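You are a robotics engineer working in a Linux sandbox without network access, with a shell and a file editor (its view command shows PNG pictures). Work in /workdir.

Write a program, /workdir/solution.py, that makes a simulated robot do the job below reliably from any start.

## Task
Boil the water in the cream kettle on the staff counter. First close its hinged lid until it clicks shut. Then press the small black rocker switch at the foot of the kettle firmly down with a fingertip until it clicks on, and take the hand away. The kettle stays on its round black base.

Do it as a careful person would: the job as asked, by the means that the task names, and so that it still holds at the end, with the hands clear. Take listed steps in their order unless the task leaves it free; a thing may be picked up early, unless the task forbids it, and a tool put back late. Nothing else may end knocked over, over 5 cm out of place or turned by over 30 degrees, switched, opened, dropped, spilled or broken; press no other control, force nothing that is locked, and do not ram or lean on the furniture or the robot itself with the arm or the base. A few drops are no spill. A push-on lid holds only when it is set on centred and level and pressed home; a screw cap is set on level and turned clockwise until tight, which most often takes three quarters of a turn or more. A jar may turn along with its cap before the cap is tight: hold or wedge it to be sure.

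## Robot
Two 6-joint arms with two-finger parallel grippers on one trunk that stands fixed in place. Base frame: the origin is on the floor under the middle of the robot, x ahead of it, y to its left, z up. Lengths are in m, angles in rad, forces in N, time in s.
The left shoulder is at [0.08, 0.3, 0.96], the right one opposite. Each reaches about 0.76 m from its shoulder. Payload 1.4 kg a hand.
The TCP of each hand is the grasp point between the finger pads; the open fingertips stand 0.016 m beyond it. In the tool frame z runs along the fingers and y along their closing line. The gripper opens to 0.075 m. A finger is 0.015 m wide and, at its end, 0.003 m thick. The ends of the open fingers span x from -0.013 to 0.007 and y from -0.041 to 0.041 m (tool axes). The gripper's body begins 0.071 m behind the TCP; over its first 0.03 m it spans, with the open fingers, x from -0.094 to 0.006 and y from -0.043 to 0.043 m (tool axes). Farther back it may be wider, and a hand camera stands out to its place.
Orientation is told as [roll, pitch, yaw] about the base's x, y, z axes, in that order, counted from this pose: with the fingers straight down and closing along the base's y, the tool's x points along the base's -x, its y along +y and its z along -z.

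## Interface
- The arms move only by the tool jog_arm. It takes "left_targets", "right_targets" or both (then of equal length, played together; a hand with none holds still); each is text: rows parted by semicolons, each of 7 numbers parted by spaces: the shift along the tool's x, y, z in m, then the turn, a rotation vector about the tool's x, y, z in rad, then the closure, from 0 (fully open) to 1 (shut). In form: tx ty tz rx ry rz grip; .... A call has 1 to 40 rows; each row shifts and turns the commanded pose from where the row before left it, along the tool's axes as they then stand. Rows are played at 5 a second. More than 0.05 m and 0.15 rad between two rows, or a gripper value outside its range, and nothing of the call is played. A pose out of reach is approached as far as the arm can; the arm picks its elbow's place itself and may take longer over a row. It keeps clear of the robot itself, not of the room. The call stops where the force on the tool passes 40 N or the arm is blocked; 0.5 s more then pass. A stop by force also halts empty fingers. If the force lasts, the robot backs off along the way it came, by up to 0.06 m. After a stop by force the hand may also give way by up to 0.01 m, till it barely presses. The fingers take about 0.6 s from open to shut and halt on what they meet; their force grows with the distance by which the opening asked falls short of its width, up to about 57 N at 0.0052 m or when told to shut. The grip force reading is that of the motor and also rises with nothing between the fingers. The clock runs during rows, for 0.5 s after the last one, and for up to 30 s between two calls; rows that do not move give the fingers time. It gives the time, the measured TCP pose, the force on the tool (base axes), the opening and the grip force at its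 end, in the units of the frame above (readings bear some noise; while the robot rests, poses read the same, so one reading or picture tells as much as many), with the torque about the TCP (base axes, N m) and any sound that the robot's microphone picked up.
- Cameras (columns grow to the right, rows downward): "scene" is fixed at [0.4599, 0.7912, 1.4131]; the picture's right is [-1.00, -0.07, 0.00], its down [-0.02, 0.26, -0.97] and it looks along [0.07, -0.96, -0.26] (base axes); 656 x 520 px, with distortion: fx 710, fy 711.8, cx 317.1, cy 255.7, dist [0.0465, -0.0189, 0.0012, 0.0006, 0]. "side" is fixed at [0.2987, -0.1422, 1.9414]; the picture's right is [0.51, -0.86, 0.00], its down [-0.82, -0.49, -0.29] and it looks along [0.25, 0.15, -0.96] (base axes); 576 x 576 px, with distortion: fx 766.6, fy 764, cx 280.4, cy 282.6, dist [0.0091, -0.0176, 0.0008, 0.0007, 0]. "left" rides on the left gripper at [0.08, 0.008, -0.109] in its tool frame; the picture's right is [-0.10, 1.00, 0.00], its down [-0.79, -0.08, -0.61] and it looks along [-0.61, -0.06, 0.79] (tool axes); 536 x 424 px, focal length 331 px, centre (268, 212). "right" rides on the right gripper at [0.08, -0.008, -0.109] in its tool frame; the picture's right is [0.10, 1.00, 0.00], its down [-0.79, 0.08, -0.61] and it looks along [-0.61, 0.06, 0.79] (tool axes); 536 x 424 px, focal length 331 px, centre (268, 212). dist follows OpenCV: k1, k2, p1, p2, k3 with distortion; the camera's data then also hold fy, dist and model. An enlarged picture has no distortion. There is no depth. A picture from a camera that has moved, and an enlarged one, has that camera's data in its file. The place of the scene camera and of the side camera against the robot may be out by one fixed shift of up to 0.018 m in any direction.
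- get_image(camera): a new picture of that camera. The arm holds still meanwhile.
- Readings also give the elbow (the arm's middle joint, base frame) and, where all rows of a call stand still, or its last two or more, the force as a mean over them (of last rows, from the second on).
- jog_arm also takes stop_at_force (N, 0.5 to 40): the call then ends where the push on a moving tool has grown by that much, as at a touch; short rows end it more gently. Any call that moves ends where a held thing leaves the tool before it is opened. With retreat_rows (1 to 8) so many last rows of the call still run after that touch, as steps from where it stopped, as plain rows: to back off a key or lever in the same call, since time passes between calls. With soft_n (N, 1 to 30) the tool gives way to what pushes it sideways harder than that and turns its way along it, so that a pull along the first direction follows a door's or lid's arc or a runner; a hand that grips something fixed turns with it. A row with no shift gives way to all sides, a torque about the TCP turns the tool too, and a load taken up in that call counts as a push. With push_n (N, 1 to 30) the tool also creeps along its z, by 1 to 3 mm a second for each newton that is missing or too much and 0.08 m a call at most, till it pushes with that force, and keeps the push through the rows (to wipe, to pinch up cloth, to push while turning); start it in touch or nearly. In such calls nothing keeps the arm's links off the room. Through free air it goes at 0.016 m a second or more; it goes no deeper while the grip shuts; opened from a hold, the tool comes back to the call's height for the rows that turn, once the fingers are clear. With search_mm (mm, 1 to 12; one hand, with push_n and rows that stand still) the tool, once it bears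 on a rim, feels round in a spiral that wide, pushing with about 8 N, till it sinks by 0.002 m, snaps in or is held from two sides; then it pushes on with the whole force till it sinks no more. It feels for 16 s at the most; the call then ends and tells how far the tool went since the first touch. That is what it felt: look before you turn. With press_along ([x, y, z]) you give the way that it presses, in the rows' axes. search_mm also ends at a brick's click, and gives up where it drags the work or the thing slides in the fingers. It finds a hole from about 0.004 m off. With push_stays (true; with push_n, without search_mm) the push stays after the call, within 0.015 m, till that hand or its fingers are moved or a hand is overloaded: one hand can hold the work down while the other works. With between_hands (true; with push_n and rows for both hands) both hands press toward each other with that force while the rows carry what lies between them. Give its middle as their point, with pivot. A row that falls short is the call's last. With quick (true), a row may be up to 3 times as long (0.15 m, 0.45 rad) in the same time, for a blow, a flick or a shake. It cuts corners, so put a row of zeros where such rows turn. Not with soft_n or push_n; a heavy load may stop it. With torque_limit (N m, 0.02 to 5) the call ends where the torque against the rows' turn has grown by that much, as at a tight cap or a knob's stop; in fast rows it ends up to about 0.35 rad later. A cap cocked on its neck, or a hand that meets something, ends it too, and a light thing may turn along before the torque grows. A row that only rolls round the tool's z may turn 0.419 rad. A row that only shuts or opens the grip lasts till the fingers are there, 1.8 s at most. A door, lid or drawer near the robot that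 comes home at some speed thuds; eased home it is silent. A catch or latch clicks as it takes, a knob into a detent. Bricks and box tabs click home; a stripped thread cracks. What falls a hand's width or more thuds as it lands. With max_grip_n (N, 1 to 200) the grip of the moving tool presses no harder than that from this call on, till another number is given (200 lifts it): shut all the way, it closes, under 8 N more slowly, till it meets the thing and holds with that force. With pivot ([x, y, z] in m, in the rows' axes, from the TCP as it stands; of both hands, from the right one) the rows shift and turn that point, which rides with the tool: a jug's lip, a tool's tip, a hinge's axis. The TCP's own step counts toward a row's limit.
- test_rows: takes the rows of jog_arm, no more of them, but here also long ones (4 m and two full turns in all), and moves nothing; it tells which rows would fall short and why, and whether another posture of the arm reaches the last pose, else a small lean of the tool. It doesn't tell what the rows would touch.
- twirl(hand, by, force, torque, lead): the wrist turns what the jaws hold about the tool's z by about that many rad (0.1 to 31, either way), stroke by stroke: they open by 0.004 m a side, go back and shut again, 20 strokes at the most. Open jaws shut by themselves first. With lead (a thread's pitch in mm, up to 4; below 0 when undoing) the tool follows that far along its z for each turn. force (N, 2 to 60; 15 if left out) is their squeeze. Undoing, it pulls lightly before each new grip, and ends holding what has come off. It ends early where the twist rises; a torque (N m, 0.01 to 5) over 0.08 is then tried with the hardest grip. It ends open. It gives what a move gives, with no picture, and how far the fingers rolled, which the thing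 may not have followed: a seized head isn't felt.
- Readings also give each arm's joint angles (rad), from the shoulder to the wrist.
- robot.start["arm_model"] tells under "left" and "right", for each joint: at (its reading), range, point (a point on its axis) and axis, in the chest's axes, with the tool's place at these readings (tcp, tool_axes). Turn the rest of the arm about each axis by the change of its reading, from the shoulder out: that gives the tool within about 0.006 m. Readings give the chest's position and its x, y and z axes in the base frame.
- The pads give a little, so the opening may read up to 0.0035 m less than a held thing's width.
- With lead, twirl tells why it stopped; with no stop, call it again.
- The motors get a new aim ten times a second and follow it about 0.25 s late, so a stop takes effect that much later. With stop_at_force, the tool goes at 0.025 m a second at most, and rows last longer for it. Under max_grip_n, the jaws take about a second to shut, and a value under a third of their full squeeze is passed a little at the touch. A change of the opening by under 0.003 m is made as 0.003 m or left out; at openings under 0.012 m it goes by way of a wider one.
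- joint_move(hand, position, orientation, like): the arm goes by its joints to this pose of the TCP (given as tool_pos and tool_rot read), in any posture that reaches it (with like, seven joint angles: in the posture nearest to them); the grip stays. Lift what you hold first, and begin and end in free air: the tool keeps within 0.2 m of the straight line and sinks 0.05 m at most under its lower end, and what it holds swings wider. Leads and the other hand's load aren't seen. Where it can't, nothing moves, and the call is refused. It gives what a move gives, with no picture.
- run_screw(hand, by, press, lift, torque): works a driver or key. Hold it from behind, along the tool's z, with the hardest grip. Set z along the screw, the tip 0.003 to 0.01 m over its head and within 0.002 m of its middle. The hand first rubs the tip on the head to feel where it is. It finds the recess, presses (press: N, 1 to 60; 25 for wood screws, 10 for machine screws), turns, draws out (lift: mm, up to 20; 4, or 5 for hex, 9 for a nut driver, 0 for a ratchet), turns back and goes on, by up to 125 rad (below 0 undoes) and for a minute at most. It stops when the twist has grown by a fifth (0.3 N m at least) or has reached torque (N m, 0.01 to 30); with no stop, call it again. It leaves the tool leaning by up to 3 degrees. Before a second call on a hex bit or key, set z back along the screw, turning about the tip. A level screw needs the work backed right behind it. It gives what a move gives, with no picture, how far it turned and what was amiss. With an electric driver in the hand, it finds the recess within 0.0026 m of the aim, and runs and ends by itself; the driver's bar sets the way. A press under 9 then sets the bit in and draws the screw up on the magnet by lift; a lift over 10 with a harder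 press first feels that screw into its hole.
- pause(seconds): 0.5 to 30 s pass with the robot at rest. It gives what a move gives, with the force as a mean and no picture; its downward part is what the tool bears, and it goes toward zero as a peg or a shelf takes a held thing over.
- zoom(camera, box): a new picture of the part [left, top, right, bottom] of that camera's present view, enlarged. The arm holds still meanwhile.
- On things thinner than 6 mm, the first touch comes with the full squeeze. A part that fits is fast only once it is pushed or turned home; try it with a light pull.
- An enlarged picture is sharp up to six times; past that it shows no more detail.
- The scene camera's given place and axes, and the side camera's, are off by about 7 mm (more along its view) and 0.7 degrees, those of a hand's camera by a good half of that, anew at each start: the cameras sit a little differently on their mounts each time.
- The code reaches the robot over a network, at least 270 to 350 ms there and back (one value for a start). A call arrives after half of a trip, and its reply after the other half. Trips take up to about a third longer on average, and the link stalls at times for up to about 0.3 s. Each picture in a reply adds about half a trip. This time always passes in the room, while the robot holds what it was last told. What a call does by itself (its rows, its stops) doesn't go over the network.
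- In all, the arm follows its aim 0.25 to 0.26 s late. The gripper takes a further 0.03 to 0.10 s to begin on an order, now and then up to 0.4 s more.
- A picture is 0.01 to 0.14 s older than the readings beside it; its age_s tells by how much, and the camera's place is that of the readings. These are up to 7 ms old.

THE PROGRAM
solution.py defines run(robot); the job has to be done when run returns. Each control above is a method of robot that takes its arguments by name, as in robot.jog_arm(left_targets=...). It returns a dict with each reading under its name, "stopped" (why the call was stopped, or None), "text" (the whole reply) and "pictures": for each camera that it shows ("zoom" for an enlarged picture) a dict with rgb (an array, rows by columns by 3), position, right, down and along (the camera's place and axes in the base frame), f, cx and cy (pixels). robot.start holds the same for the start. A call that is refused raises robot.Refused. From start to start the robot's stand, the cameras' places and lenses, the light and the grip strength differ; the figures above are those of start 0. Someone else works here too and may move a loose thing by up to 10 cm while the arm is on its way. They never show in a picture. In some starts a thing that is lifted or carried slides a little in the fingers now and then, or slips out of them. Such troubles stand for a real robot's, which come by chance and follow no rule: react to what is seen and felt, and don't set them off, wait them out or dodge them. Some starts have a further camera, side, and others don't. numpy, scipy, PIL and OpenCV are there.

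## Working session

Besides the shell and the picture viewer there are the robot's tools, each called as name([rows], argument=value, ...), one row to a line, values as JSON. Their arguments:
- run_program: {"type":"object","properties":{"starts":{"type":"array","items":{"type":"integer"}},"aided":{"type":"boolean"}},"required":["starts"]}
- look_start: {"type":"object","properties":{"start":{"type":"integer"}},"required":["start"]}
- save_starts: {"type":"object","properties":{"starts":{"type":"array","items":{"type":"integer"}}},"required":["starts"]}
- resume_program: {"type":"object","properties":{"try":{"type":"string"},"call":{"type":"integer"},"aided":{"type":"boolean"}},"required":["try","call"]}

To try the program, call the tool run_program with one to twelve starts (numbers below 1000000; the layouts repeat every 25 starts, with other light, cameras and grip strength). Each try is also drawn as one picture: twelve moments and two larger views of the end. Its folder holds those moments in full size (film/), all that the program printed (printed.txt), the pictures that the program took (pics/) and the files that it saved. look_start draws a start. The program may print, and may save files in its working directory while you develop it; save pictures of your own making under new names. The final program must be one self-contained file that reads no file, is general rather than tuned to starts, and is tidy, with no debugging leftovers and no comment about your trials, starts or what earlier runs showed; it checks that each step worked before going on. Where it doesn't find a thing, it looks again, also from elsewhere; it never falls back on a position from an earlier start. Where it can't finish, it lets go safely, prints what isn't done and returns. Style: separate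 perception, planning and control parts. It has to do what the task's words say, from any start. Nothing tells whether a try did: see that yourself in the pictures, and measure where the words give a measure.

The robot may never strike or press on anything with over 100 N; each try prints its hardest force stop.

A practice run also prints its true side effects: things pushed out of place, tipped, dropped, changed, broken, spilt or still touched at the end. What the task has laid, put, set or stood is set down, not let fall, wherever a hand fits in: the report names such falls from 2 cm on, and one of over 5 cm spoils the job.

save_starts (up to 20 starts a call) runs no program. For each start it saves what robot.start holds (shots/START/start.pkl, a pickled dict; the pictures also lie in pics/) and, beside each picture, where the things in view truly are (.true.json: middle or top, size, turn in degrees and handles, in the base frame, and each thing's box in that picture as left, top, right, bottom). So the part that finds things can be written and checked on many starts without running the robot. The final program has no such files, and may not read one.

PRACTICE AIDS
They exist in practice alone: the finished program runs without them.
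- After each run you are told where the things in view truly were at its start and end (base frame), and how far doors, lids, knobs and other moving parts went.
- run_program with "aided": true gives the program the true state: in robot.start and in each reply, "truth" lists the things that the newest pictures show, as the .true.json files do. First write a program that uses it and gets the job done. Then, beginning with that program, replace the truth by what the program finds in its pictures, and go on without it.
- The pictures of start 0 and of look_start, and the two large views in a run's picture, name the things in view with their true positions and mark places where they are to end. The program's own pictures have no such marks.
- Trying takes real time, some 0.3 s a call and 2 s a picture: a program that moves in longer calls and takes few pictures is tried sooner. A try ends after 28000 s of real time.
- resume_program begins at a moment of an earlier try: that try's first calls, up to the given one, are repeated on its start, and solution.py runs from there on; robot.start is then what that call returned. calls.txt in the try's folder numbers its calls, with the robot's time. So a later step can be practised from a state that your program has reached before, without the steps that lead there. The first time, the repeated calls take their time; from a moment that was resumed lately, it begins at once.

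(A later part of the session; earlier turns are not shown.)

```bash
cd /workdir && cat src/1_shapes.py src/2_perception.py
```

```text
"""Shut the hinged lid of a kettle until it latches, then press its rocker switch on.

Perception fits the outline of a kettle model to the pictures, planning chooses a hand and a
way of pointing it that the arm can reach, and control moves the fingertip and presses with it.
Lengths are in m, angles in rad, forces in N.
"""
from collections import Counter, namedtuple
from contextlib import suppress
from itertools import product

import cv2
import numpy as np
from scipy.ndimage import map_coordinates
from scipy.spatial.transform import Rotation

# ----------------------------------------------------------------------------------------------
# Geometry
# ----------------------------------------------------------------------------------------------

DEG = np.pi / 180
UP = np.array([0.0, 0.0, 1.0])
LEVEL = np.array([1.0, 1.0, 0.0])


class Pose(namedtuple("Pose", "position axes")):
    """A frame, given by its origin and by its axes as columns."""

    def carry(self, points):
        return np.asarray(points) @ self.axes.T + self.position

    def local(self, points):
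        return (np.asarray(points) - self.position) @ self.axes

    def then(self, position, axes):
        return Pose(self.carry(position), self.axes @ axes)

    def to(self, other):
        return Pose(self.local(other.position), self.axes.T @ other.axes)

    def shifted(self, shift):
        return Pose(self.position + shift, self.axes)


def rotation(vector):
    return cv2.Rodrigues(np.asarray(vector, float))[0]


def rotation_vector(matrix):
    return Rotation.from_matrix(matrix).as_rotvec()


def heading(azimuth):
    return np.array([np.cos(azimuth), np.sin(azimuth), 0.0])


def wrapped(angle):
    return (angle + np.pi) % (2 * np.pi) - np.pi


def revolved(profile, sides=48):
    """Corners of the solid that a list of (radius, height) sweeps about the z axis."""
    angles = np.linspace(0, 2 * np.pi, sides, endpoint=False)
    return np.array([r * heading(a) + z * UP for r, z in profile for a in angles])


def box(xs, half_width, zs):
    return np.array(list(product(xs, (-half_width, half_width), zs)))


# ----------------------------------------------------------------------------------------------
# Shapes of the kettle and of the hand
# ----------------------------------------------------------------------------------------------

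LIGHT, DARK, SHINY = range(3)
BODY, LID, SWITCH = range(3)

# The body's frame lies on the counter under the kettle's axis, with x toward the spout.
# The frames of the lid and of the switch lie in their hinges, with x toward their free ends.
BASE_RADIUS = 0.088
WALL_HEIGHTS, WALL_RADII = (0.0323, 0.212), (0.0784, 0.0592)
LID_HINGE = np.array([-0.062, 0.0, 0.215])
LID_TOP = 0.007
SWITCH_AZIMUTH = 120 * DEG
SWITCH_HINGE = 0.0726 * heading(SWITCH_AZIMUTH) + 0.038 * UP
PADDLE_MIDDLE = np.array([0.038, 0.0, 0.004])

# Places in the tool's frame.
HANDS = ("right", "left")
FINGERS_DOWN = np.diag([-1.0, 1.0, -1.0])
FINGERTIP = np.array([0.005, 0.0, 0.016])
WRIST = np.array([0.0, 0.0, -0.17])
FINGER_SECTIONS = (  # z, x of the front, x of the back, thickness at the front
    (0.016, 0.0053, -0.0046, 0.0027),
    (0.008, 0.007, -0.013, 0.0032),
    (-0.008, 0.007, -0.0242, 0.0052),
    (-0.032, 0.007, -0.039, 0.0147),
    (-0.056, 0.007, -0.0453, 0.0243),
)
PALM = box((-0.04, 0.007), 0.06, (-0.09, -0.066))


class Part:
    """A convex solid. It covers the kettle's wall for an eye that has eye @ side > beyond."""

    def __init__(self, corners, link=BODY, shade=DARK, side=UP, beyond=np.inf):
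        self.points = np.column_stack([corners, np.full(len(corners), link)])
        self.link, self.shade, self.side, self.beyond = link, shade, side, beyond


def wall_radius(height):
    return np.interp(height, WALL_HEIGHTS, WALL_RADII)


def round_parts():
    """The base, the foot and the rim, which look the same from all sides."""
    return [
        Part(revolved([(BASE_RADIUS, 0.0), (BASE_RADIUS, 0.024)])),
        Part(revolved([(0.0765, 0.016), (0.0765, WALL_HEIGHTS[0])])),
        Part(revolved([(0.061, 0.208), (0.061, 0.213)]), shade=SHINY, beyond=-np.inf),
    ]


def side_parts():
    """The handle, hinge, water gauge and switch, which tell how the kettle is turned."""
    ball = 0.0111 * revolved([(np.sin(a), np.cos(a)) for a in np.linspace(0.2, 2.94, 8)], 16)
    bends = [(-0.07, 0, 0.1937), (-0.1035, 0, 0.1956), (-0.1206, 0, 0.1775),
             (-0.1259, 0, 0.082), (-0.1146, 0, 0.0642), (-0.083, 0, 0.0532)]
    handle = [np.vstack([ball + a, ball + b]) for a, b in zip(bends, bends[1:])]
    hinge = revolved([(0.004, -0.013), (0.004, 0.013)], 12)[:, [0, 2, 1]] + LID_HINGE
    gauge = [(wall_radius(z) + 0.001) * heading(a) + z * UP
             for z in (0.0502, 0.1592) for a in (1.185, 1.36, 1.53)]
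    switch = [box((0.0044, 0.0314), 0.0055, (-0.0025, 0.0025)),
              box((0.0238, 0.0521), 0.0124, (-0.0023, 0.002))]
    return ([Part(piece, side=heading(np.pi), beyond=0.07) for piece in handle + [hinge]]
            + [Part(gauge, side=heading(1.36), beyond=0.1)]
            + [Part(piece, SWITCH, side=heading(SWITCH_AZIMUTH), beyond=0.07) for piece in switch])


def lid_parts():
    """The lid, which is cut straight toward the spout, and its knob."""
    plate = revolved([(0.0524, 0.2076), (0.0582, 0.2116), (0.0582, 0.2169), (0.03, 0.2218)])
    plate[:, 0] = np.minimum(plate[:, 0], np.where(plate[:, 2] < 0.21, 0.038, 0.0419))
    stem = revolved([(0.005, 0.221), (0.005, 0.2322)], 16) + [0.0129, 0, 0]
    cap = revolved([(0.0103, 0.2322), (0.0123, 0.2362), (0.0103, 0.2403)], 16) + [0.0129, 0, 0]
    return [Part(piece - LID_HINGE, LID, beyond=WALL_HEIGHTS[1]) for piece in (plate, stem, cap)]


def finger_parts(opening):
    def section(sign, z, front, back, thickness):
        corners = ((front, 0), (front, thickness), (back, 0), (back, 0.002))
        return [(x, sign * (opening / 2 + y), z) for x, y in corners]

    return [Part(section(sign, *a) + section(sign, *b))
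            for sign in (-1, 1) for a, b in zip(FINGER_SECTIONS, FINGER_SECTIONS[1:])]


WALL = Part(revolved(zip(WALL_RADII, WALL_HEIGHTS)), shade=LIGHT)
ROUND_KETTLE = round_parts()
LIDLESS_KETTLE = ROUND_KETTLE + side_parts()
WHOLE_KETTLE = LIDLESS_KETTLE + lid_parts()


class Kettle:
    """The kettle's frames for given x, y, z, yaw, angle of the lid and angle of the switch."""

    def __init__(self, values):
        self.yaw, self.lid_angle, self.switch_angle = values[3:6]
        self.body = Pose(np.array(values[:3]), rotation(self.yaw * UP))
        self.lid = self.lid_at(self.lid_angle)
        self.switch = self.switch_at(self.switch_angle)

    def lid_at(self, angle):
        return self.body.then(LID_HINGE, rotation([0, -angle, 0]))

    def switch_at(self, angle):
        return self.body.then(SWITCH_HINGE, rotation(SWITCH_AZIMUTH * UP) @ rotation([0, angle, 0]))

    def place(self, points):
        """Where rows of (x, y, z, link) lie in the base frame."""
        placed = [frame.carry(points[:, :3]) for frame in (self.body, self.lid, self.switch)]
        return np.choose(np.rint(points[:, 3:]).astype(int), placed)


# ----------------------------------------------------------------------------------------------
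# Perception
# ----------------------------------------------------------------------------------------------

# The estimated state holds the six values of a Kettle and, for each hand, its bend: the shift
# and the turn about the wrist by which the true hand differs from what the motors report.
YAW, LID_ANGLE = 3, 4
BENDS = {"right": slice(6, 12), "left": slice(12, 18)}
FIRST_SPREAD = np.r_[[0.04] * 3, 20 * DEG, 10 * DEG, 8 * DEG, ([0.004] * 3 + [3 * DEG] * 3) * 2]
DRIFT = np.r_[0.002, 0.002, 0.0005, 0.7 * DEG, 3 * DEG, 6 * DEG, ([0.002] * 3 + [0.8 * DEG] * 3) * 2]
SHOVE = np.r_[0.03, 0.03, 0.001, 10 * DEG, 0.0, 6 * DEG, ([0.0] * 3 + [0.1 * DEG] * 3) * 2]
MOST_SHIFT = 0.007
MOUNT_SPREAD = 0.007
MOST_SURPRISE = 4.0  # standard deviations
COARSE_REACHES = (0.012, 0.008, 0.005)
FINE_REACHES = (0.007, 0.005, 0.003, 0.003)

Hand = namedtuple("Hand", "name tool opening")


class Fit(namedtuple("Fit", "state covariance surprise hits count")):
    """An estimate, its distance from the prior, and how many of the outline's samples met an edge."""

    def holds(self, share, hits):
        return self.hits >= max(hits, share * self.count) and self.surprise < MOST_SURPRISE


def best_fit(fits):
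    return max(fits, key=lambda fit: 2 * fit.hits - fit.count)


def bend(state, hand):
    """The true tool's pose in the tool frame that the motors report."""
    shift, turn = state[BENDS[hand]].reshape(2, 3)
    return Pose(shift + WRIST - rotation(turn) @ WRIST, rotation(turn))


def sample(image, pixels, order=0):
    return map_coordinates(image, [pixels[..., 1], pixels[..., 0]], order=order, mode="nearest")


class View:
    """An undistorted picture, its camera, and the pixels that the camera's own hand leaves free."""

    def __init__(self, picture, hand=None, mount_shift=None):
        self.focal = np.array([picture["f"], picture.get("fy", picture["f"])])
        self.centre = np.array([picture["cx"], picture["cy"]])
        self.rgb = np.ascontiguousarray(picture["rgb"])
        if picture.get("dist") is not None:
            matrix = np.vstack([np.column_stack([np.diag(self.focal), self.centre]), UP])
            self.rgb = cv2.undistort(self.rgb, matrix, np.array(picture["dist"]))
        self.grey = cv2.GaussianBlur(self.rgb.astype(np.float32).mean(2), (0, 0), 0.8)
        self.camera = Pose(np.array(picture["position"]),
                           np.column_stack([picture[k] for k in ("right", "down", "along")]))
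        self.hand = hand
        self.free = np.zeros(self.grey.shape, np.uint8)
        self.free[4:-4, 4:-4] = 1
        if mount_shift is not None:
            self.camera = self.camera.shifted(hand.tool.axes @ mount_shift)
            self._mask_hand()

    def _mask_hand(self):
        margin = int(0.04 * self.focal[0])
        for corners in [part.points[:, :3] for part in finger_parts(self.hand.opening)] + [PALM]:
            hull = cv2.convexHull(self.project(self.hand.tool.carry(corners)).astype(np.int32))
            cv2.fillConvexPoly(self.free, hull, 0)
            cv2.polylines(self.free, [hull], True, 0, margin)

    def bent_camera(self, state):
        if self.hand is None:
            return self.camera
        tool = self.hand.tool
        return tool.then(*bend(state, self.hand.name)).then(*tool.to(self.camera))

    def project(self, points, camera=None):
        local = (camera or self.camera).local(points)
        return local[..., :2] / np.maximum(local[..., 2:], 0.02) * self.focal + self.centre


class KettleModel:
    """How some parts of the kettle appear in a view, as a function of the state."""

    def __init__(self, view, parts):
        self.view, self.parts = view, parts

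    def pixels(self, state, points):
        return self.view.project(Kettle(state).place(points), self.view.bent_camera(state))

    def eye(self, state):
        return Kettle(state).body.local(self.view.bent_camera(state).position)

    def pixels_per_metre(self, state):
        eye = self.eye(state)
        distance = np.linalg.norm(eye - np.clip(eye[2], *WALL_HEIGHTS) * UP)
        return self.view.focal[0] / max(distance, 0.1)

    def back_to_front(self, state):
        eye = self.eye(state)
        front = [part for part in self.parts if eye @ part.side > part.beyond]
        return [part for part in self.parts if part not in front] + [WALL] + front


class FingerModel:
    """How the fingers appear in their own camera, as a function of its shift on the mount."""

    def __init__(self, view):
        self.view = view

    def pixels(self, shift, points):
        return self.view.project(self.view.hand.tool.carry(points[:, :3] - shift))

    def pixels_per_metre(self, _):
        return self.view.focal[0] / 0.24

    def back_to_front(self, _):
        return finger_parts(self.view.hand.opening)


def trace_outline(model, state):
    """Points on the model's visible borders, their pixels, and normals from dark to light."""
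    shades = np.full(model.view.grey.shape, LIGHT, np.uint8)
    parts = model.back_to_front(state)
    projected = np.split(model.pixels(state, np.vstack([part.points for part in parts])),
                         np.cumsum([len(part.points) for part in parts]))
    points, normals = [], []
    for part, corners in zip(parts, projected):
        starts = cv2.convexHull(corners.astype(np.float32), returnPoints=False)[:, 0]
        ends = np.roll(starts, -1)
        cv2.fillConvexPoly(shades, np.rint(corners[starts] * 16).astype(np.int32), part.shade, shift=4)
        sides = corners[ends] - corners[starts]
        lengths = np.linalg.norm(sides, axis=1) + 1e-9
        way = np.interp(np.arange(1, lengths.sum(), 4), np.r_[0, np.cumsum(lengths)],
                        np.arange(len(sides) + 1))
        index = np.minimum(way.astype(int), len(sides) - 1)
        first, second = part.points[starts[index]], part.points[ends[index]]
        points.append(first + (way - index)[:, None] * (second - first))
        outward = sides[index, ::-1] * [1, -1] / lengths[index, None]
        normals.append(-outward if part.shade == LIGHT else outward)
    points, normals = np.vstack(points), np.vstack(normals)
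    pixels = model.pixels(state, points)
    visible = sample(model.view.free, pixels) == 1
    for distance, shade in ((-1.5, DARK), (2, LIGHT), (4, LIGHT)):
        visible &= sample(shades, pixels + distance * normals) == shade
    return points[visible], pixels[visible], normals[visible]


def find_edges(view, pixels, normals, reach):
    """How far along each normal the picture steps from dark to light, and whether it does."""
    steps = np.arange(-reach - 2, reach + 2.01, 0.5)
    grey = sample(view.grey, pixels[:, None] + steps[:, None] * normals[:, None], order=1)
    contrast = (grey[:, 6:-2] - grey[:, 2:-6]) / (grey[:, 8:] + grey[:, :-8] + 20)
    steps = steps[4:-4]
    peak = np.argmax(contrast * np.exp(-0.5 * (steps / reach) ** 2), axis=1)
    around = np.clip(peak[:, None] + np.arange(-3, 4), 0, len(steps) - 1)
    strength = np.maximum(np.take_along_axis(contrast, around, axis=1), 1e-3)
    return np.average(steps[around], axis=1, weights=strength ** 3), strength[:, 3] > 0.08


def find_shift(view, pixels, normals, pitch):
    """The shift in the picture, on a grid of that pitch, that lays the outline best on edges."""
    blurred = cv2.GaussianBlur(np.log(view.grey + 10), (0, 0), 0.7 * pitch)
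    down, right = np.gradient(blurred * pitch)
    grid = np.array(list(product(range(-14, 15), repeat=2)))
    moved = pixels + pitch * grid[:, None]
    rise = sample(right, moved) * normals[:, 0] + sample(down, moved) * normals[:, 1]
    scores = (np.clip(rise, 0, 0.3) * sample(view.free, moved)).sum(1)
    return pitch * grid[np.argmax(scores * np.exp(-(grid ** 2).sum(1) / 800))]


def align(model, prior, covariance, reaches, start=None, slide=False):
    """Pull the model's outline onto the picture's edges, as a robust, iterated Kalman update.

    Each round looks for edges within one of the reaches; with slide, the first round shifts the
    outline as a whole instead.
    """
    state = np.array(prior if start is None else start, float)
    known = np.linalg.inv(covariance)
    scale = model.pixels_per_metre(state)
    for reach in np.maximum(3.0, scale * np.array(reaches)):
        points, pixels, normals = trace_outline(model, state)
        if len(points) < 10:
            return Fit(state, covariance, np.inf, 0, 0)
        if slide:
            offsets = normals @ find_shift(model.view, pixels, normals, max(2.0, 0.003 * scale))
            found, slide = np.ones(len(points), bool), False
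        else:
            offsets, found = find_edges(model.view, pixels, normals, reach)
        slopes = np.column_stack([((model.pixels(state + nudge, points) - pixels) * normals).sum(1)
                                  for nudge in 1e-5 * np.eye(len(state))]) / 1e-5
        misses = offsets
        for softness in (2.0, 0.6, 0.6, 0.25, 0.25, 0.25):
            weighted = slopes.T * found / (1 + (misses / (softness * reach)) ** 2) ** 2 / reach ** 2
            information = known + weighted @ slopes
            step = np.linalg.solve(information, weighted @ offsets + known @ (prior - state))
            misses = offsets - slopes @ step
        state = state + step
    hits = found & (np.abs(misses) < max(1.5, 0.0015 * scale))
    surprise = np.sqrt((state - prior) @ known @ (state - prior))
    return Fit(state, np.linalg.inv(information), surprise, int(hits.sum()), len(hits))


def scan(model, state, index, values, reach):
    """Copies of the state with each value at that index, those best borne out by edges first."""
    reach = max(3.0, reach * model.pixels_per_metre(state))

    def evidence(guess):
        _, pixels, normals = trace_outline(model, guess)
        return (find_edges(model.view, pixels, normals, reach)[1] - 0.6).sum() if len(pixels) else 0

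    guesses = np.tile(state, (len(values), 1))
    guesses[:, index] = values
    return sorted(guesses, key=evidence, reverse=True)


def likely_places(view, camera, count=4):
    """Places in front of the robot where the picture shows a light wall on a dark round base."""
    floor = np.mgrid[0.42:1.0:0.01, -0.55:0.55:0.01, 0:1].reshape(3, -1).T
    toward = (camera.position - floor) * LEVEL
    toward /= np.linalg.norm(toward, axis=1, keepdims=True) + 1e-9
    fan = np.stack([toward @ rotation(a * UP) for a in np.linspace(-1.2, 1.2, 7)], axis=1)
    brightness = np.where(view.free == 1, np.log(view.grey + 10), np.nan)
    heights = np.arange(0.72, 1.0, 0.012)
    rings = [(BASE_RADIUS, 0.006), (BASE_RADIUS, 0.02), (BASE_RADIUS + 0.014, -0.003)]
    rings += [(wall_radius(z), z) for z in (0.044, 0.09, 0.18)]
    scores = []
    for height in heights:
        low, high, counter, *wall = [
            sample(brightness, view.project(floor[:, None] + r * fan + (height + z) * UP, camera))
            for r, z in rings]
        contrast = np.clip(np.array([counter, *wall]) - np.maximum(low, high), -0.3, 0.8) - 0.3
        scores.append(np.array([2, 2, 1, 1]) @ np.nansum(contrast, axis=2))
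    places, scores = np.vstack([floor + height * UP for height in heights]), np.concatenate(scores)
    for _ in range(count):
        best = places[np.argmax(scores)]
        scores[np.linalg.norm(places - best, axis=1) < 0.06] = -np.inf
        yield best


def fit_mount(view):
    """Fit the shift of a hand camera on its mount to the outline of the open fingers."""
    view.free[int(0.68 * len(view.free)):] = 0
    along = view.hand.tool.to(view.camera).axes[:, 2]
    return best_fit(align(FingerModel(view), np.zeros(3), MOUNT_SPREAD ** 2 * np.eye(3),
                          COARSE_REACHES + FINE_REACHES, depth * along, slide=True)
                    for depth in np.linspace(-0.015, 0.015, 5))


def kettle_box(view, state):
    """Left, top, right and bottom of the part of the picture that holds the kettle."""
    points = np.vstack([part.points for part in WHOLE_KETTLE])
    pixels = KettleModel(view, WHOLE_KETTLE).pixels(state, points)
    corners = np.clip([pixels.min(0) - 20, pixels.max(0) + 20], 0, view.grey.shape[::-1])
    return corners.astype(int).ravel().tolist()


def lamp_glow(view, state):
    """By how many grey levels the bluest spot on the switch is bluer than its black plastic."""
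    corners = Kettle(state).switch.carry(box((0.015, 0.052), 0.012, (-0.004, 0.008)))
    pixels = view.project(corners, view.bent_camera(state)).astype(np.int32)
    region = cv2.fillConvexPoly(np.zeros_like(view.free), cv2.convexHull(pixels), 1) & view.free
    if not region.any():
        return 0.0
    red, green, blue = cv2.GaussianBlur(view.rgb.astype(np.float32), (0, 0), 1.5)[region == 1].T
    return (blue - red).max() - (blue - red)[green <= np.percentile(green, 30)].mean()


class Tracker:
    """Keeps the estimate of the kettle and of the hands' bends from picture to picture."""

    def __init__(self):
        self.state = np.zeros(len(FIRST_SPREAD))
        self.covariance = np.diag(FIRST_SPREAD ** 2)

    @property
    def kettle(self):
        return Kettle(self.state)

    def fingertip(self, hand):
        """Where the true fingertip lies in the tool frame that the motors report."""
        return bend(self.state, hand).carry(FINGERTIP)

    def refine(self, view):
        """Update from a close view, in which the kettle should be as it was last seen."""
        fit = align(KettleModel(view, WHOLE_KETTLE), self.state, self._drifted(),
                    COARSE_REACHES[1:] + FINE_REACHES, slide=True)
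        return self._accept(fit, share=0.5, hits=35)

    def follow(self, view):
        """Update from a whole view of the kettle, whose lid may now stand at any angle."""
        return self._accept(self._fit_with_lid(view, self.state, self._drifted()))

    def search(self, view):
        """Find the kettle anywhere in the view, forgetting where it was."""
        covariance = np.diag(FIRST_SPREAD ** 2)
        covariance[6:, 6:] = self._drifted()[6:, 6:]
        fits = []
        for place in likely_places(view, view.bent_camera(self.state)):
            guess = np.r_[place, 0, 0, 0, self.state[6:]]
            guess[:3] = align(KettleModel(view, ROUND_KETTLE), guess,
                              np.diag(np.r_[FIRST_SPREAD[:6], 0.1 * DRIFT[6:]] ** 2),
                              COARSE_REACHES).state[:3]
            turned = scan(KettleModel(view, LIDLESS_KETTLE), guess, YAW,
                          np.arange(-180, 180, 10) * DEG, reach=0.01)
            fits += [self._fit_with_lid(view, state, covariance) for state in turned[:3]]
            if any(fit.holds(0.8, 150) for fit in fits):
                break
        found = self._accept(best_fit(fits))
        if found and view.hand is None:
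            self.doubt_place()  # The fixed cameras' own places are only roughly known.
        return found

    def has_stayed(self, view):
        """Whether a hand that has rested since its last view still sees the kettle at its place."""
        fit = align(KettleModel(view, LIDLESS_KETTLE), self.state, self.covariance + np.diag(SHOVE ** 2),
                    COARSE_REACHES + FINE_REACHES, slide=True)
        x, y, _, yaw = (fit.state - self.state)[:4]
        return fit.holds(share=0.5, hits=60) and np.linalg.norm([x, y, BASE_RADIUS * yaw]) < MOST_SHIFT

    def doubt_place(self):
        self.covariance[:4, :4] += np.diag(FIRST_SPREAD[:4] ** 2)

    def _drifted(self):
        return self.covariance + np.diag(DRIFT ** 2)

    @staticmethod
    def _fit_with_lid(view, prior, covariance):
        body = align(KettleModel(view, LIDLESS_KETTLE), prior, covariance,
                     (0.008,) + COARSE_REACHES, slide=True)
        model = KettleModel(view, WHOLE_KETTLE)
        start = scan(model, body.state, LID_ANGLE, np.arange(1.5, 105, 5) * DEG, reach=0.005)[0]
        prior, covariance = prior.copy(), covariance.copy()
        prior[LID_ANGLE] = start[LID_ANGLE]
        covariance[LID_ANGLE, LID_ANGLE] += FIRST_SPREAD[LID_ANGLE] ** 2
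        return align(model, prior, covariance, FINE_REACHES, start)

    def _accept(self, fit, share=0.65, hits=90):
        if fit.holds(share, hits):
            self.state, self.covariance = fit.state, fit.covariance
        return fit.holds(share, hits)
```

```bash
cd /workdir && cat src/3_planning.py src/4_control.py src/5_job.py
```

```text
# ----------------------------------------------------------------------------------------------
# Planning
# ----------------------------------------------------------------------------------------------

JOINT_STIFFNESS = np.array([80.0, 80.0, 80.0, 80.0, 10.0, 10.0, 10.0])  # N m / rad
JOINT_MARGIN = 0.08
ELBOW, ELBOW_STRETCHED = 3, 0.24
LOOKOUT_TURNS = np.array([25, 5, 33, -15]) * DEG
POST_TURNS = np.array([0, 12, -12]) * DEG

Approach = namedtuple("Approach", "hand azimuth dip")
# The fingertip comes in by the entry, is aligned at the hover point and then does the stroke.
Route = namedtuple("Route", "entry hover stroke")
# The azimuths at which the fingers may point count from the spout; the dips are listed best first.
Action = namedtuple("Action", "purpose route forces azimuths dips")


class Kinematics:
    """The chain of joints of one arm."""

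    def __init__(self, model, chest):
        self.rest = np.array(model["at"])
        self.limits = np.array(model["range"]).T
        self.points = chest.carry(model["point"])
        self.axes = np.array(model["axis"]) @ chest.axes.T
        self.tool = chest.then(model["tcp"], rotation(rotation_vector(np.transpose(model["tool_axes"]))))

    def azimuth_to(self, point):
        x, y, _ = point - self.points[0]
        return np.arctan2(y, x)

    def forward(self, angles):
        """The tool's pose, and the Jacobian of the fingertip's shift and turn."""
        frame, points, axes = Pose(np.zeros(3), np.eye(3)), [], []
        for point, axis, angle in zip(self.points, self.axes, angles - self.rest):
            points.append(frame.carry(point))
            axes.append(frame.axes @ axis)
            turn = rotation(angle * axis)
            frame = frame.then(point - turn @ point, turn)
        tool = frame.then(*self.tool)
        return tool, np.hstack([np.cross(axes, tool.carry(FINGERTIP) - points), axes]).T

    def reaches(self, goal, elbow_margin=0.3):
        """Whether the arm gets to this pose with some travel to spare in every joint."""
        low, high = self.limits[0] + JOINT_MARGIN, self.limits[1] - JOINT_MARGIN
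        low[ELBOW] = ELBOW_STRETCHED + elbow_margin
        angles = self.rest
        for _ in range(15):
            tool, jacobian = self.forward(angles)
            error = np.r_[goal.carry(FINGERTIP) - tool.carry(FINGERTIP),
                          rotation_vector(goal.axes @ tool.axes.T)]
            if np.linalg.norm(error) < 5e-4:
                return True
            step = jacobian.T @ np.linalg.solve(jacobian @ jacobian.T + 1e-5 * np.eye(6), error)
            angles = np.clip(angles + step / max(1.0, 2 * np.abs(step).max()), low, high)
        return False

    def pressing_pose(self, angles, touching, force):
        """The command that winds up the soft joints so that the resting tip exerts this force."""
        tool, jacobian = self.forward(angles)
        wound, _ = self.forward(angles + jacobian[:3].T @ force / JOINT_STIFFNESS)
        return wound.then(*tool.to(touching))


def pointing(point, azimuth, dip, fingertip=FINGERTIP):
    """The tool's pose with the fingertip at a point and the fingers at this azimuth and dip."""
    axes = rotation(azimuth * UP) @ rotation([0, dip - np.pi / 2, 0]) @ FINGERS_DOWN
    return Pose(point - axes @ fingertip, axes)


def lookout(kinematics, inward):
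    """A raised pose near the shoulder for searching the counter, turned inward by this angle."""
    shoulder = kinematics.points[0]
    azimuth = -np.sign(shoulder[1]) * inward
    return pointing(shoulder + 0.38 * heading(azimuth) + 0.15 * UP, azimuth, 48 * DEG)


def watching_post(kinematics, kettle, aside=0.0):
    """A pose well clear of the kettle from which all of it shows between the open fingers."""
    foot = kettle.body.position
    azimuth = kinematics.azimuth_to(foot) + aside
    poses = (pointing(foot - distance * heading(azimuth) + 0.21 * UP, azimuth, dip * DEG)
             for dip in (52, 46, 40) for distance in (0.28, 0.25, 0.33, 0.4))
    return next(filter(kinematics.reaches, poses), lookout(kinematics, LOOKOUT_TURNS[0]))


def near_side(kettle, azimuth):
    """The sign of y, in the kettle's frames, on the side from which the fingers come."""
    return -np.sign(np.sin(azimuth - kettle.yaw))


def swing_route(kettle, azimuth):
    """Come in behind the open lid and follow its arc down, beside the knob."""
    spot = np.array([0.075, 0.03 * near_side(kettle, azimuth), LID_TOP])
    hover = kettle.lid.carry(spot + 0.04 * UP)
    angles = np.linspace(kettle.lid_angle, min(kettle.lid_angle / 4, 20 * DEG), 6)
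    return Route(hover - 0.1 * heading(azimuth), hover,
                 [kettle.lid_at(angle).carry(spot) for angle in angles])


def latch_route(kettle, azimuth):
    """Come down on the resting lid beside the knob, far from the hinge."""
    spot = kettle.lid.carry([0.088, 0.022 * near_side(kettle, azimuth), LID_TOP])
    return Route(spot + 0.04 * UP - 0.08 * heading(azimuth), spot + 0.02 * UP, [spot])


def switch_route(kettle, azimuth):
    """Come down on the middle of the switch's paddle."""
    spot = kettle.switch_at(0.0).carry(PADDLE_MIDDLE)
    return Route(spot + 0.08 * UP - 0.08 * heading(azimuth), spot + 0.015 * UP, [spot])


def latch_forces(kettle):
    """Growing downward forces that lean toward the hinge, to keep the tip on the domed lid."""
    return [-push * (UP + 0.08 * heading(kettle.yaw)) for push in np.arange(2.0, 20.1, 2.0)]


def switch_forces(kettle):
    """Growing downward forces that lean toward the kettle, to keep the tip on the paddle."""
    outward = kettle.switch_at(0.0).axes[:, 0]
    return [-push * UP - min(0.65 * push, 4.0) * outward for push in np.arange(1.5, 18.1, 1.5)]


SWING_LID = Action("swing the lid down", swing_route, None,
                   azimuths=np.r_[-110:-34, 35:111] * DEG, dips=np.arange(15, -21, -5) * DEG)
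LATCH_LID = Action("press the lid shut", latch_route, latch_forces,
                   azimuths=np.r_[-140:-39, 40:141] * DEG, dips=np.arange(20, -6, -5) * DEG)
PRESS_SWITCH = Action("switch the kettle on", switch_route, switch_forces,
                      azimuths=np.r_[-100:-29] * DEG, dips=np.array([48, 52, 44, 40, 56, 36]) * DEG)
ACTIONS = (SWING_LID, LATCH_LID, PRESS_SWITCH)


def choose_approach(action, tracker, chains):
    """The hand, azimuth and dip that reach the whole route, with the wrist as straight as can be."""
    kettle = tracker.kettle
    for elbow_margin, dip, hand in product((0.35, 0.1), action.dips, HANDS):
        chain = chains[hand]
        straight = chain.azimuth_to(kettle.body.position)
        azimuths = wrapped(kettle.yaw + action.azimuths)
        azimuth = azimuths[np.argmin(np.abs(azimuths - straight))]
        route = action.route(kettle, azimuth)
        if all(chain.reaches(pointing(point, azimuth, dip, tracker.fingertip(hand)), elbow_margin)
               for point in [*route.stroke, route.hover, route.entry]):
            return Approach(hand, azimuth, dip)
    return None


# ----------------------------------------------------------------------------------------------
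# Control
# ----------------------------------------------------------------------------------------------

OPEN, SHUT = 0.0, 1.0
BRISK, GENTLE = 0.025, 0.007  # m a row
TURN_PER_ROW = 0.1
ROWS_PER_CALL = 40
FLEX = 0.0013  # m / N by which the reported fingertip sinks although the true one is borne up
FREE_SINK = 0.015
MOST_MISS = 0.011


class Setback(Exception):
    """A step can't go on as planned."""


class Arms:
    """Moves the arms and keeps their commanded poses and latest readings."""

    def __init__(self, robot):
        self.robot, self.reading = robot, robot.start
        chest = Pose(np.array(robot.start["chest position"]), np.transpose(robot.start["chest axes"]))
        self.chains = {hand: Kinematics(robot.start["arm_model"][hand], chest) for hand in HANDS}
        self.commands = {hand: self.hand(hand).tool for hand in HANDS}
        self.unsure = set()
        self.clicks = 0

    def hand(self, name):
        axes = Rotation.from_euler("xyz", self.reading[f"{name}_tool_rot"]).as_matrix() @ FINGERS_DOWN
        tool = Pose(np.array(self.reading[f"{name}_tool_pos"]), axes)
        return Hand(name, tool, self.reading[f"{name}_grip_width"])

    def miss(self, hand, goal):
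        """The way that the fingertip still has to go to be as in this pose."""
        return goal.carry(FINGERTIP) - self.hand(hand).tool.carry(FINGERTIP)

    def move(self, hand, goals, pace=BRISK, grip=SHUT):
        """Command the tool along straight lines through these poses."""
        rows, pose = [], self.commands[hand]
        for goal in goals:
            shift, turn = goal.position - pose.position, rotation_vector(pose.to(goal).axes)
            count = 1 + int(max(np.linalg.norm(shift) / pace, np.linalg.norm(turn) / TURN_PER_ROW))
            for done in np.arange(count) / count:
                row = np.r_[shift @ pose.axes @ rotation(done * turn) / count, turn / count, grip]
                rows.append(" ".join(f"{value:.5f}" for value in row))
            pose = goal
        for first in range(0, len(rows), ROWS_PER_CALL):
            targets = "; ".join(rows[first:first + ROWS_PER_CALL])
            self.reading = self.robot.jog_arm(**{f"{hand}_targets": targets})
            self.clicks += "click" in str(self.reading.get("heard"))
            if self.reading["stopped"] or any("out of reach" in key for key in self.reading):
                self.commands[hand] = self.hand(hand).tool
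                self.unsure.add(hand)
                raise Setback(f"the {hand} arm stopped: {self.reading['stopped'] or 'out of reach'}")
        self.commands[hand] = pose

    def lower(self, hand, goal):
        """Step down until the fingertip is there or is borne up, steering it over the goal."""
        for _ in range(10):
            miss = self.miss(hand, goal)
            if miss @ UP > -0.001 or (goal.position - self.commands[hand].position) @ UP > 0.014:
                break
            self.move(hand, [self.commands[hand].shifted(0.8 * LEVEL * miss - 0.006 * UP)], GENTLE)
        if np.linalg.norm(self.miss(hand, goal)) > MOST_MISS:
            raise Setback("the fingertip didn't come down where it should")

    def park(self, hand, goal):
        """Go to a pose in free air and open; after a stop, fix the commanded pose anew there."""
        self.move(hand, [goal], grip=OPEN)
        if hand in self.unsure:
            self.reading = self.robot.joint_move(
                hand=hand, position=goal.position.tolist(),
                orientation=Rotation.from_matrix(goal.axes @ FINGERS_DOWN).as_euler("xyz").tolist(),
                like=self.reading[f"{hand}_joint angles"])
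            self.unsure.discard(hand)

    def press(self, hand, goal, forces):
        """Step through the forces until it clicks or the tip loses its support, then ease off."""
        angles = np.array(self.reading[f"{hand}_joint angles"])
        touching, clicks = self.commands[hand], self.clicks
        sideways, way_back = goal.axes[:, 1], []
        for force in forces:
            way_back.insert(0, self.commands[hand])
            touching = touching.shifted((self.miss(hand, goal) @ sideways) * sideways)
            self.move(hand, [self.chains[hand].pressing_pose(angles, touching, force)], GENTLE)
            sunk = self.miss(hand, goal) @ UP
            if self.clicks > clicks or sunk > FREE_SINK + FLEX * np.linalg.norm(force):
                break
        self.move(hand, way_back)

    def withdraw(self, hand, touching, azimuth):
        """Lift the fingertip until it is well above the touching pose, then draw it back."""
        lift = 0.03 * UP - 0.012 * heading(azimuth)
        for _ in range(4):
            self.move(hand, [self.commands[hand].shifted(lift)], GENTLE)
            if self.miss(hand, touching) @ UP < -0.01:
                break
        self.move(hand, [self.commands[hand].shifted(0.01 * UP - 0.1 * heading(azimuth))])


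# ----------------------------------------------------------------------------------------------
# The job
# ----------------------------------------------------------------------------------------------

LID_RESTING = 9 * DEG
LID_LATCHED, LID_LATCHED_UNHEARD = 1.7 * DEG, 1.0 * DEG
LAMP_LIT = 20.0
ATTEMPTS = 5


class Job:
    """Looks at the kettle, does the step that is due, and looks again until all is done."""

    def __init__(self, robot):
        self.robot, self.arms, self.tracker = robot, Arms(robot), Tracker()
        self.mounts = {hand: fit_mount(View(robot.start["pictures"][hand], self.arms.hand(hand)))
                       for hand in HANDS}
        self.watchers = []
        self.remaining = ACTIONS
        self.attempts = Counter()

    def run(self):
        self.find_kettle()
        self.inspect()
        while self.remaining:
            action = self.remaining[0]
            if self.attempts[action.purpose] == ATTEMPTS:
                raise Setback(f"{ATTEMPTS} attempts had no effect")
            self.attempts[action.purpose] += 1
            try:
                self.perform(action)
            except Setback as setback:
                print(f"While trying to {action.purpose}, {setback}; looking again.")
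            self.inspect()

    def picture(self, camera, zoom_box=None):
        if zoom_box is None:
            return self.robot.get_image(camera=camera)["pictures"][camera]
        return self.robot.zoom(camera=camera, box=zoom_box)["pictures"]["zoom"]

    def view(self, camera, zoom_box=None):
        picture = self.picture(camera, zoom_box)
        if camera in HANDS:
            return View(picture, self.arms.hand(camera), self.mounts[camera].state)
        return View(picture)

    def find_kettle(self):
        """Search with the hand cameras from one lookout after another, and with the fixed ones."""
        fixed = [camera for camera in self.robot.start["pictures"] if camera not in HANDS]
        for inward in LOOKOUT_TURNS:
            for hand in HANDS:
                self.arms.park(hand, lookout(self.arms.chains[hand], inward))
                if not self.mounts[hand].holds(share=0.65, hits=90):
                    again = fit_mount(View(self.picture(hand), self.arms.hand(hand)))
                    self.mounts[hand] = best_fit([self.mounts[hand], again])
            if any(self.tracker.search(self.view(camera)) for camera in [*HANDS, *fixed]):
                return
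        raise Setback("the kettle isn't to be seen")

    def watch(self, hand, aside):
        """The lid's angle and the lamp's glow as seen from this hand's post, or None."""
        self.arms.park(hand, watching_post(self.arms.chains[hand], self.tracker.kettle, aside))
        view = self.view(hand)
        if not (self.tracker.follow(view) or self.tracker.search(view)):
            return None
        view = self.view(hand, kettle_box(view, self.tracker.state))
        if not self.tracker.follow(view):
            return None
        return self.tracker.kettle.lid_angle, lamp_glow(view, self.tracker.state)

    def inspect(self):
        """See from both sides which steps remain; look from elsewhere if the views disagree."""
        for aside in POST_TURNS:
            sights = {hand: self.watch(hand, aside) for hand in HANDS}
            self.watchers = [hand for hand in HANDS if sights[hand]]
            if not self.watchers:
                self.find_kettle()
                continue
            angles, glows = zip(*(sights[hand] for hand in self.watchers))
            if np.ptp(angles) < 3 * DEG + 0.2 * abs(min(angles)):
                self.remaining = self.steps_due(np.mean(angles), max(glows))
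                return
        raise Setback("the lid and the switch aren't to be seen clearly")

    def steps_due(self, lid_angle, glow):
        latched_below = LID_LATCHED if self.arms.clicks else LID_LATCHED_UNHEARD
        if lid_angle > LID_RESTING:
            return ACTIONS
        if lid_angle > latched_below or not self.attempts[LATCH_LID.purpose]:
            return LATCH_LID, PRESS_SWITCH
        return () if glow > LAMP_LIT else (PRESS_SWITCH,)

    def pose(self, approach, point):
        return pointing(point, approach.azimuth, approach.dip, self.tracker.fingertip(approach.hand))

    def confirm_kettle(self, hand, closely=True):
        """Have the resting hand check that the kettle has stayed, and this one refine its place."""
        stayed = all(self.tracker.has_stayed(self.view(other)) for other in self.watchers if other != hand)
        if not stayed or (closely and not self.tracker.refine(self.view(hand))):
            self.tracker.doubt_place()
            raise Setback("the kettle didn't show where it had been")
        return self.tracker.kettle

    def perform(self, action):
        """Do one step with a fingertip, correcting the route on the way in, and come away again."""
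        approach = choose_approach(action, self.tracker, self.arms.chains)
        if approach is None:
            raise Setback("neither hand reached")
        hand, azimuth, _ = approach
        route = action.route(self.tracker.kettle, azimuth)
        try:
            self.arms.move(hand, [self.pose(approach, route.entry)])
            route = action.route(self.confirm_kettle(hand), azimuth)
            self.arms.move(hand, [self.pose(approach, route.hover)], 2 * GENTLE)
            route = action.route(self.confirm_kettle(hand), azimuth)
            stroke = [self.pose(approach, point) for point in route.stroke]
            if action.forces is None:
                self.arms.move(hand, stroke, GENTLE)
            else:
                self.arms.lower(hand, stroke[-1])
                self.arms.press(hand, stroke[-1], action.forces(self.confirm_kettle(hand, closely=False)))
        finally:
            self.arms.withdraw(hand, self.pose(approach, route.stroke[-1]), azimuth)
            self.arms.park(hand, watching_post(self.arms.chains[hand], self.tracker.kettle))

    def clear_hands(self):
        for hand in HANDS:
            with suppress(Setback, self.robot.Refused):
                self.arms.park(hand, lookout(self.arms.chains[hand], LOOKOUT_TURNS[0]))


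def run(robot):
    job = Job(robot)
    try:
        job.run()
    except (Setback, robot.Refused) as reason:
        job.clear_hands()
        print(f"Not done: {', '.join(action.purpose for action in job.remaining)} ({reason}).")
    else:
        print("Done: the lid is latched, the kettle is switched on and the hands are clear.")
```

```bash
cd /workdir && ls runs/012_start20 runs/012_start20/film && cat dev/hooks.py && tail -32 runs/012_start20/calls.txt | cut -c1-400
```

```text
runs/012_start20:
calls.txt
film
film.png
log.pkl
pics
printed.txt
solution.py
trace.txt

runs/012_start20/film:
00_0s.png
01_11s.png
02_23s.png
03_45s.png
04_59s.png
05_71s.png
06_82s.png
07_93s.png
08_105s.png
09_124s.png
10_139s.png
11_153s.png


# ---- development hooks ----
import pickle as _pk, traceback as _tb
np.set_printoptions(precision=3,suppress=True,linewidth=200)
_LOG=[];_TXT=[];_J=[None];_T={};_SUM=[]
def _p(*a): _TXT.append(' '.join(str(x) for x in a))
def _truth(r):
    t=r.get('truth') or []
    if isinstance(t,dict): t=t['things']
    return {x['name']:x for x in t}
class _Rob:
    def __init__(s,r): s.r=r;s.start=dict(r.start);s.Refused=r.Refused;_LOG.append(('start',{},r.start))
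    def __getattr__(s,n):
        def f(**k):
            r=getattr(s.r,n)(**k);_LOG.append((n,k,r));_T.update(_truth(r));return r
        return f
def _wrap(o,n,after=None,before=None):
    g=getattr(o,n) if o is not None else globals()[n]
    def f(*a,**k):
        if before: before(*a,**k)
        try: r=g(*a,**k)
        except Setback as e:
            _p('   !!',n,e);raise
        if after: after(r,*a,**k)
        return r
    if o is None: globals()[n]=f
    else: setattr(o,n,f)
def _tip(h):
    j=_J[0];return j.tracker.kettle.body.local(j.arms.hand(h).tool.carry(j.tracker.fingertip(h)))
def _tipf(h):
    t=_tip(h)
    if t[2]<.13: return 'sw'+str((1e3*(t@rotation(SWITCH_AZIMUTH*UP))).round(1))
    return str((1e3*t).round(1))
def _acc(r,s,fit,*a,**k): s.last=fit
def _fit(name):
    def f(r,s,v,*a,**k):
        x=s.last.state;b=x[BENDS[v.hand.name]] if v.hand else np.zeros(6)
        _LOG.append(('fit',{'name':name,'ok':bool(r),'state':x,'mounts':{h:m.state for h,m in _J[0].mounts.items()}},{}))
        _p('  ',name,v.hand and v.hand.name,'f%d'%v.focal[0],bool(r),'%d/%d s%.1f'%(s.last.hits,s.last.count,s.last.surprise),x[:3],np.degrees(x[3:6]).round(1),(b[:3]*1e3).round(),np.degrees(b[3:]).round(1),'glow %.0f'%lamp_glow(v,x),'tip',v.hand and _tipf(v.hand.name),'true',_T.get('kettle lid',{}).get('now'),_T.get('kettle switch',{}).get('now'))
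        if not r: _SUM.append('FAIL-'+name)
    return f
_wrap(Tracker,'_accept',_acc)
_A=[0];_wrap(None,'align',lambda r,*a,**k:_A.__setitem__(0,r))
def _hs(r,s,v):
    d=(_A[0].state-s.state);_p('   stayed',v.hand.name,bool(r),'%d/%d'%_A[0][3:],'%.1f'%(1e3*np.linalg.norm([d[0],d[1],.088*d[3]])),(d[:3]*1e3).round(1),round(d[3]/DEG,1))
    _LOG.append(('fit',{'name':'has_stayed','ok':bool(r),'state':_A[0].state,'mounts':{h:m.state for h,m in _J[0].mounts.items()}},{}))
    if not r: _SUM.append('MOVED')
_wrap(Tracker,'has_stayed',_hs)
for _n in('refine','follow','search'): _wrap(Tracker,_n,_fit(_n))
_wrap(Arms,'move',lambda r,s,h,*a,**k:_p('     move',h,s.reading['t'],_tipf(h),s.reading[h+'_force'],s.reading.get('heard') or ''))
def _ch(r,a,*_):
    _p(a.route.__name__,r and (r.hand,round(r.azimuth/DEG),round(r.dip/DEG)));_SUM.append('| %s %s'%(a.route.__name__[:-6],r and r.hand[0]+str(round(r.dip/DEG))))
_wrap(None,'choose_approach',_ch)
_F=[0,0]
def _pp(r,s,a,t,f): _F[0]=-f[2];_p('    F',f.round(1))
_wrap(Kinematics,'pressing_pose',_pp)
def _pb(s,h,*a): _F[1]=s.clicks;_SUM.append(_tipf(h))
_wrap(Arms,'press',lambda r,s,h,*a:_SUM.append('%.1fN c%d %s'%(_F[0],s.clicks-_F[1],_tipf(h))),_pb)
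_wrap(Job,'__init__',None,lambda s,r:_J.__setitem__(0,s))
_run=run
def run(robot):
    try: _run(_Rob(robot))
    except Exception: print(_tb.format_exc())
    print(' '.join(_SUM),'t',_J[0].arms.reading['t'])
    open('trace.txt','w').write('\n'.join(_TXT)+'\n');_pk.dump(_LOG,open('log.pkl','wb'))
90 119.2 s get_image
91 119.9 s zoom
92 121.3 s jog_arm
93 121.6 s get_image
94 122.2 s zoom
95 124.2 s jog_arm
96 124.5 s get_image
97 125.1 s get_image
98 127.8 s jog_arm
99 128.2 s get_image
100 128.8 s get_image
101 130.1 s jog_arm
102 131.1 s jog_arm
103 132.2 s jog_arm
104 133.2 s jog_arm
105 133.5 s get_image
106 135.0 s jog_arm
107 136.3 s jog_arm
108 137.5 s jog_arm
109 138.8 s jog_arm
110 139.9 s jog_arm
111 141.8 s jog_arm
112 143.6 s jog_arm
113 145.5 s jog_arm
114 147.3 s jog_arm
115 148.4 s joint_move
116 149.4 s jog_arm
117 149.8 s get_image
118 150.4 s zoom
119 151.8 s jog_arm
120 152.1 s get_image
121 152.7 s zoom
```

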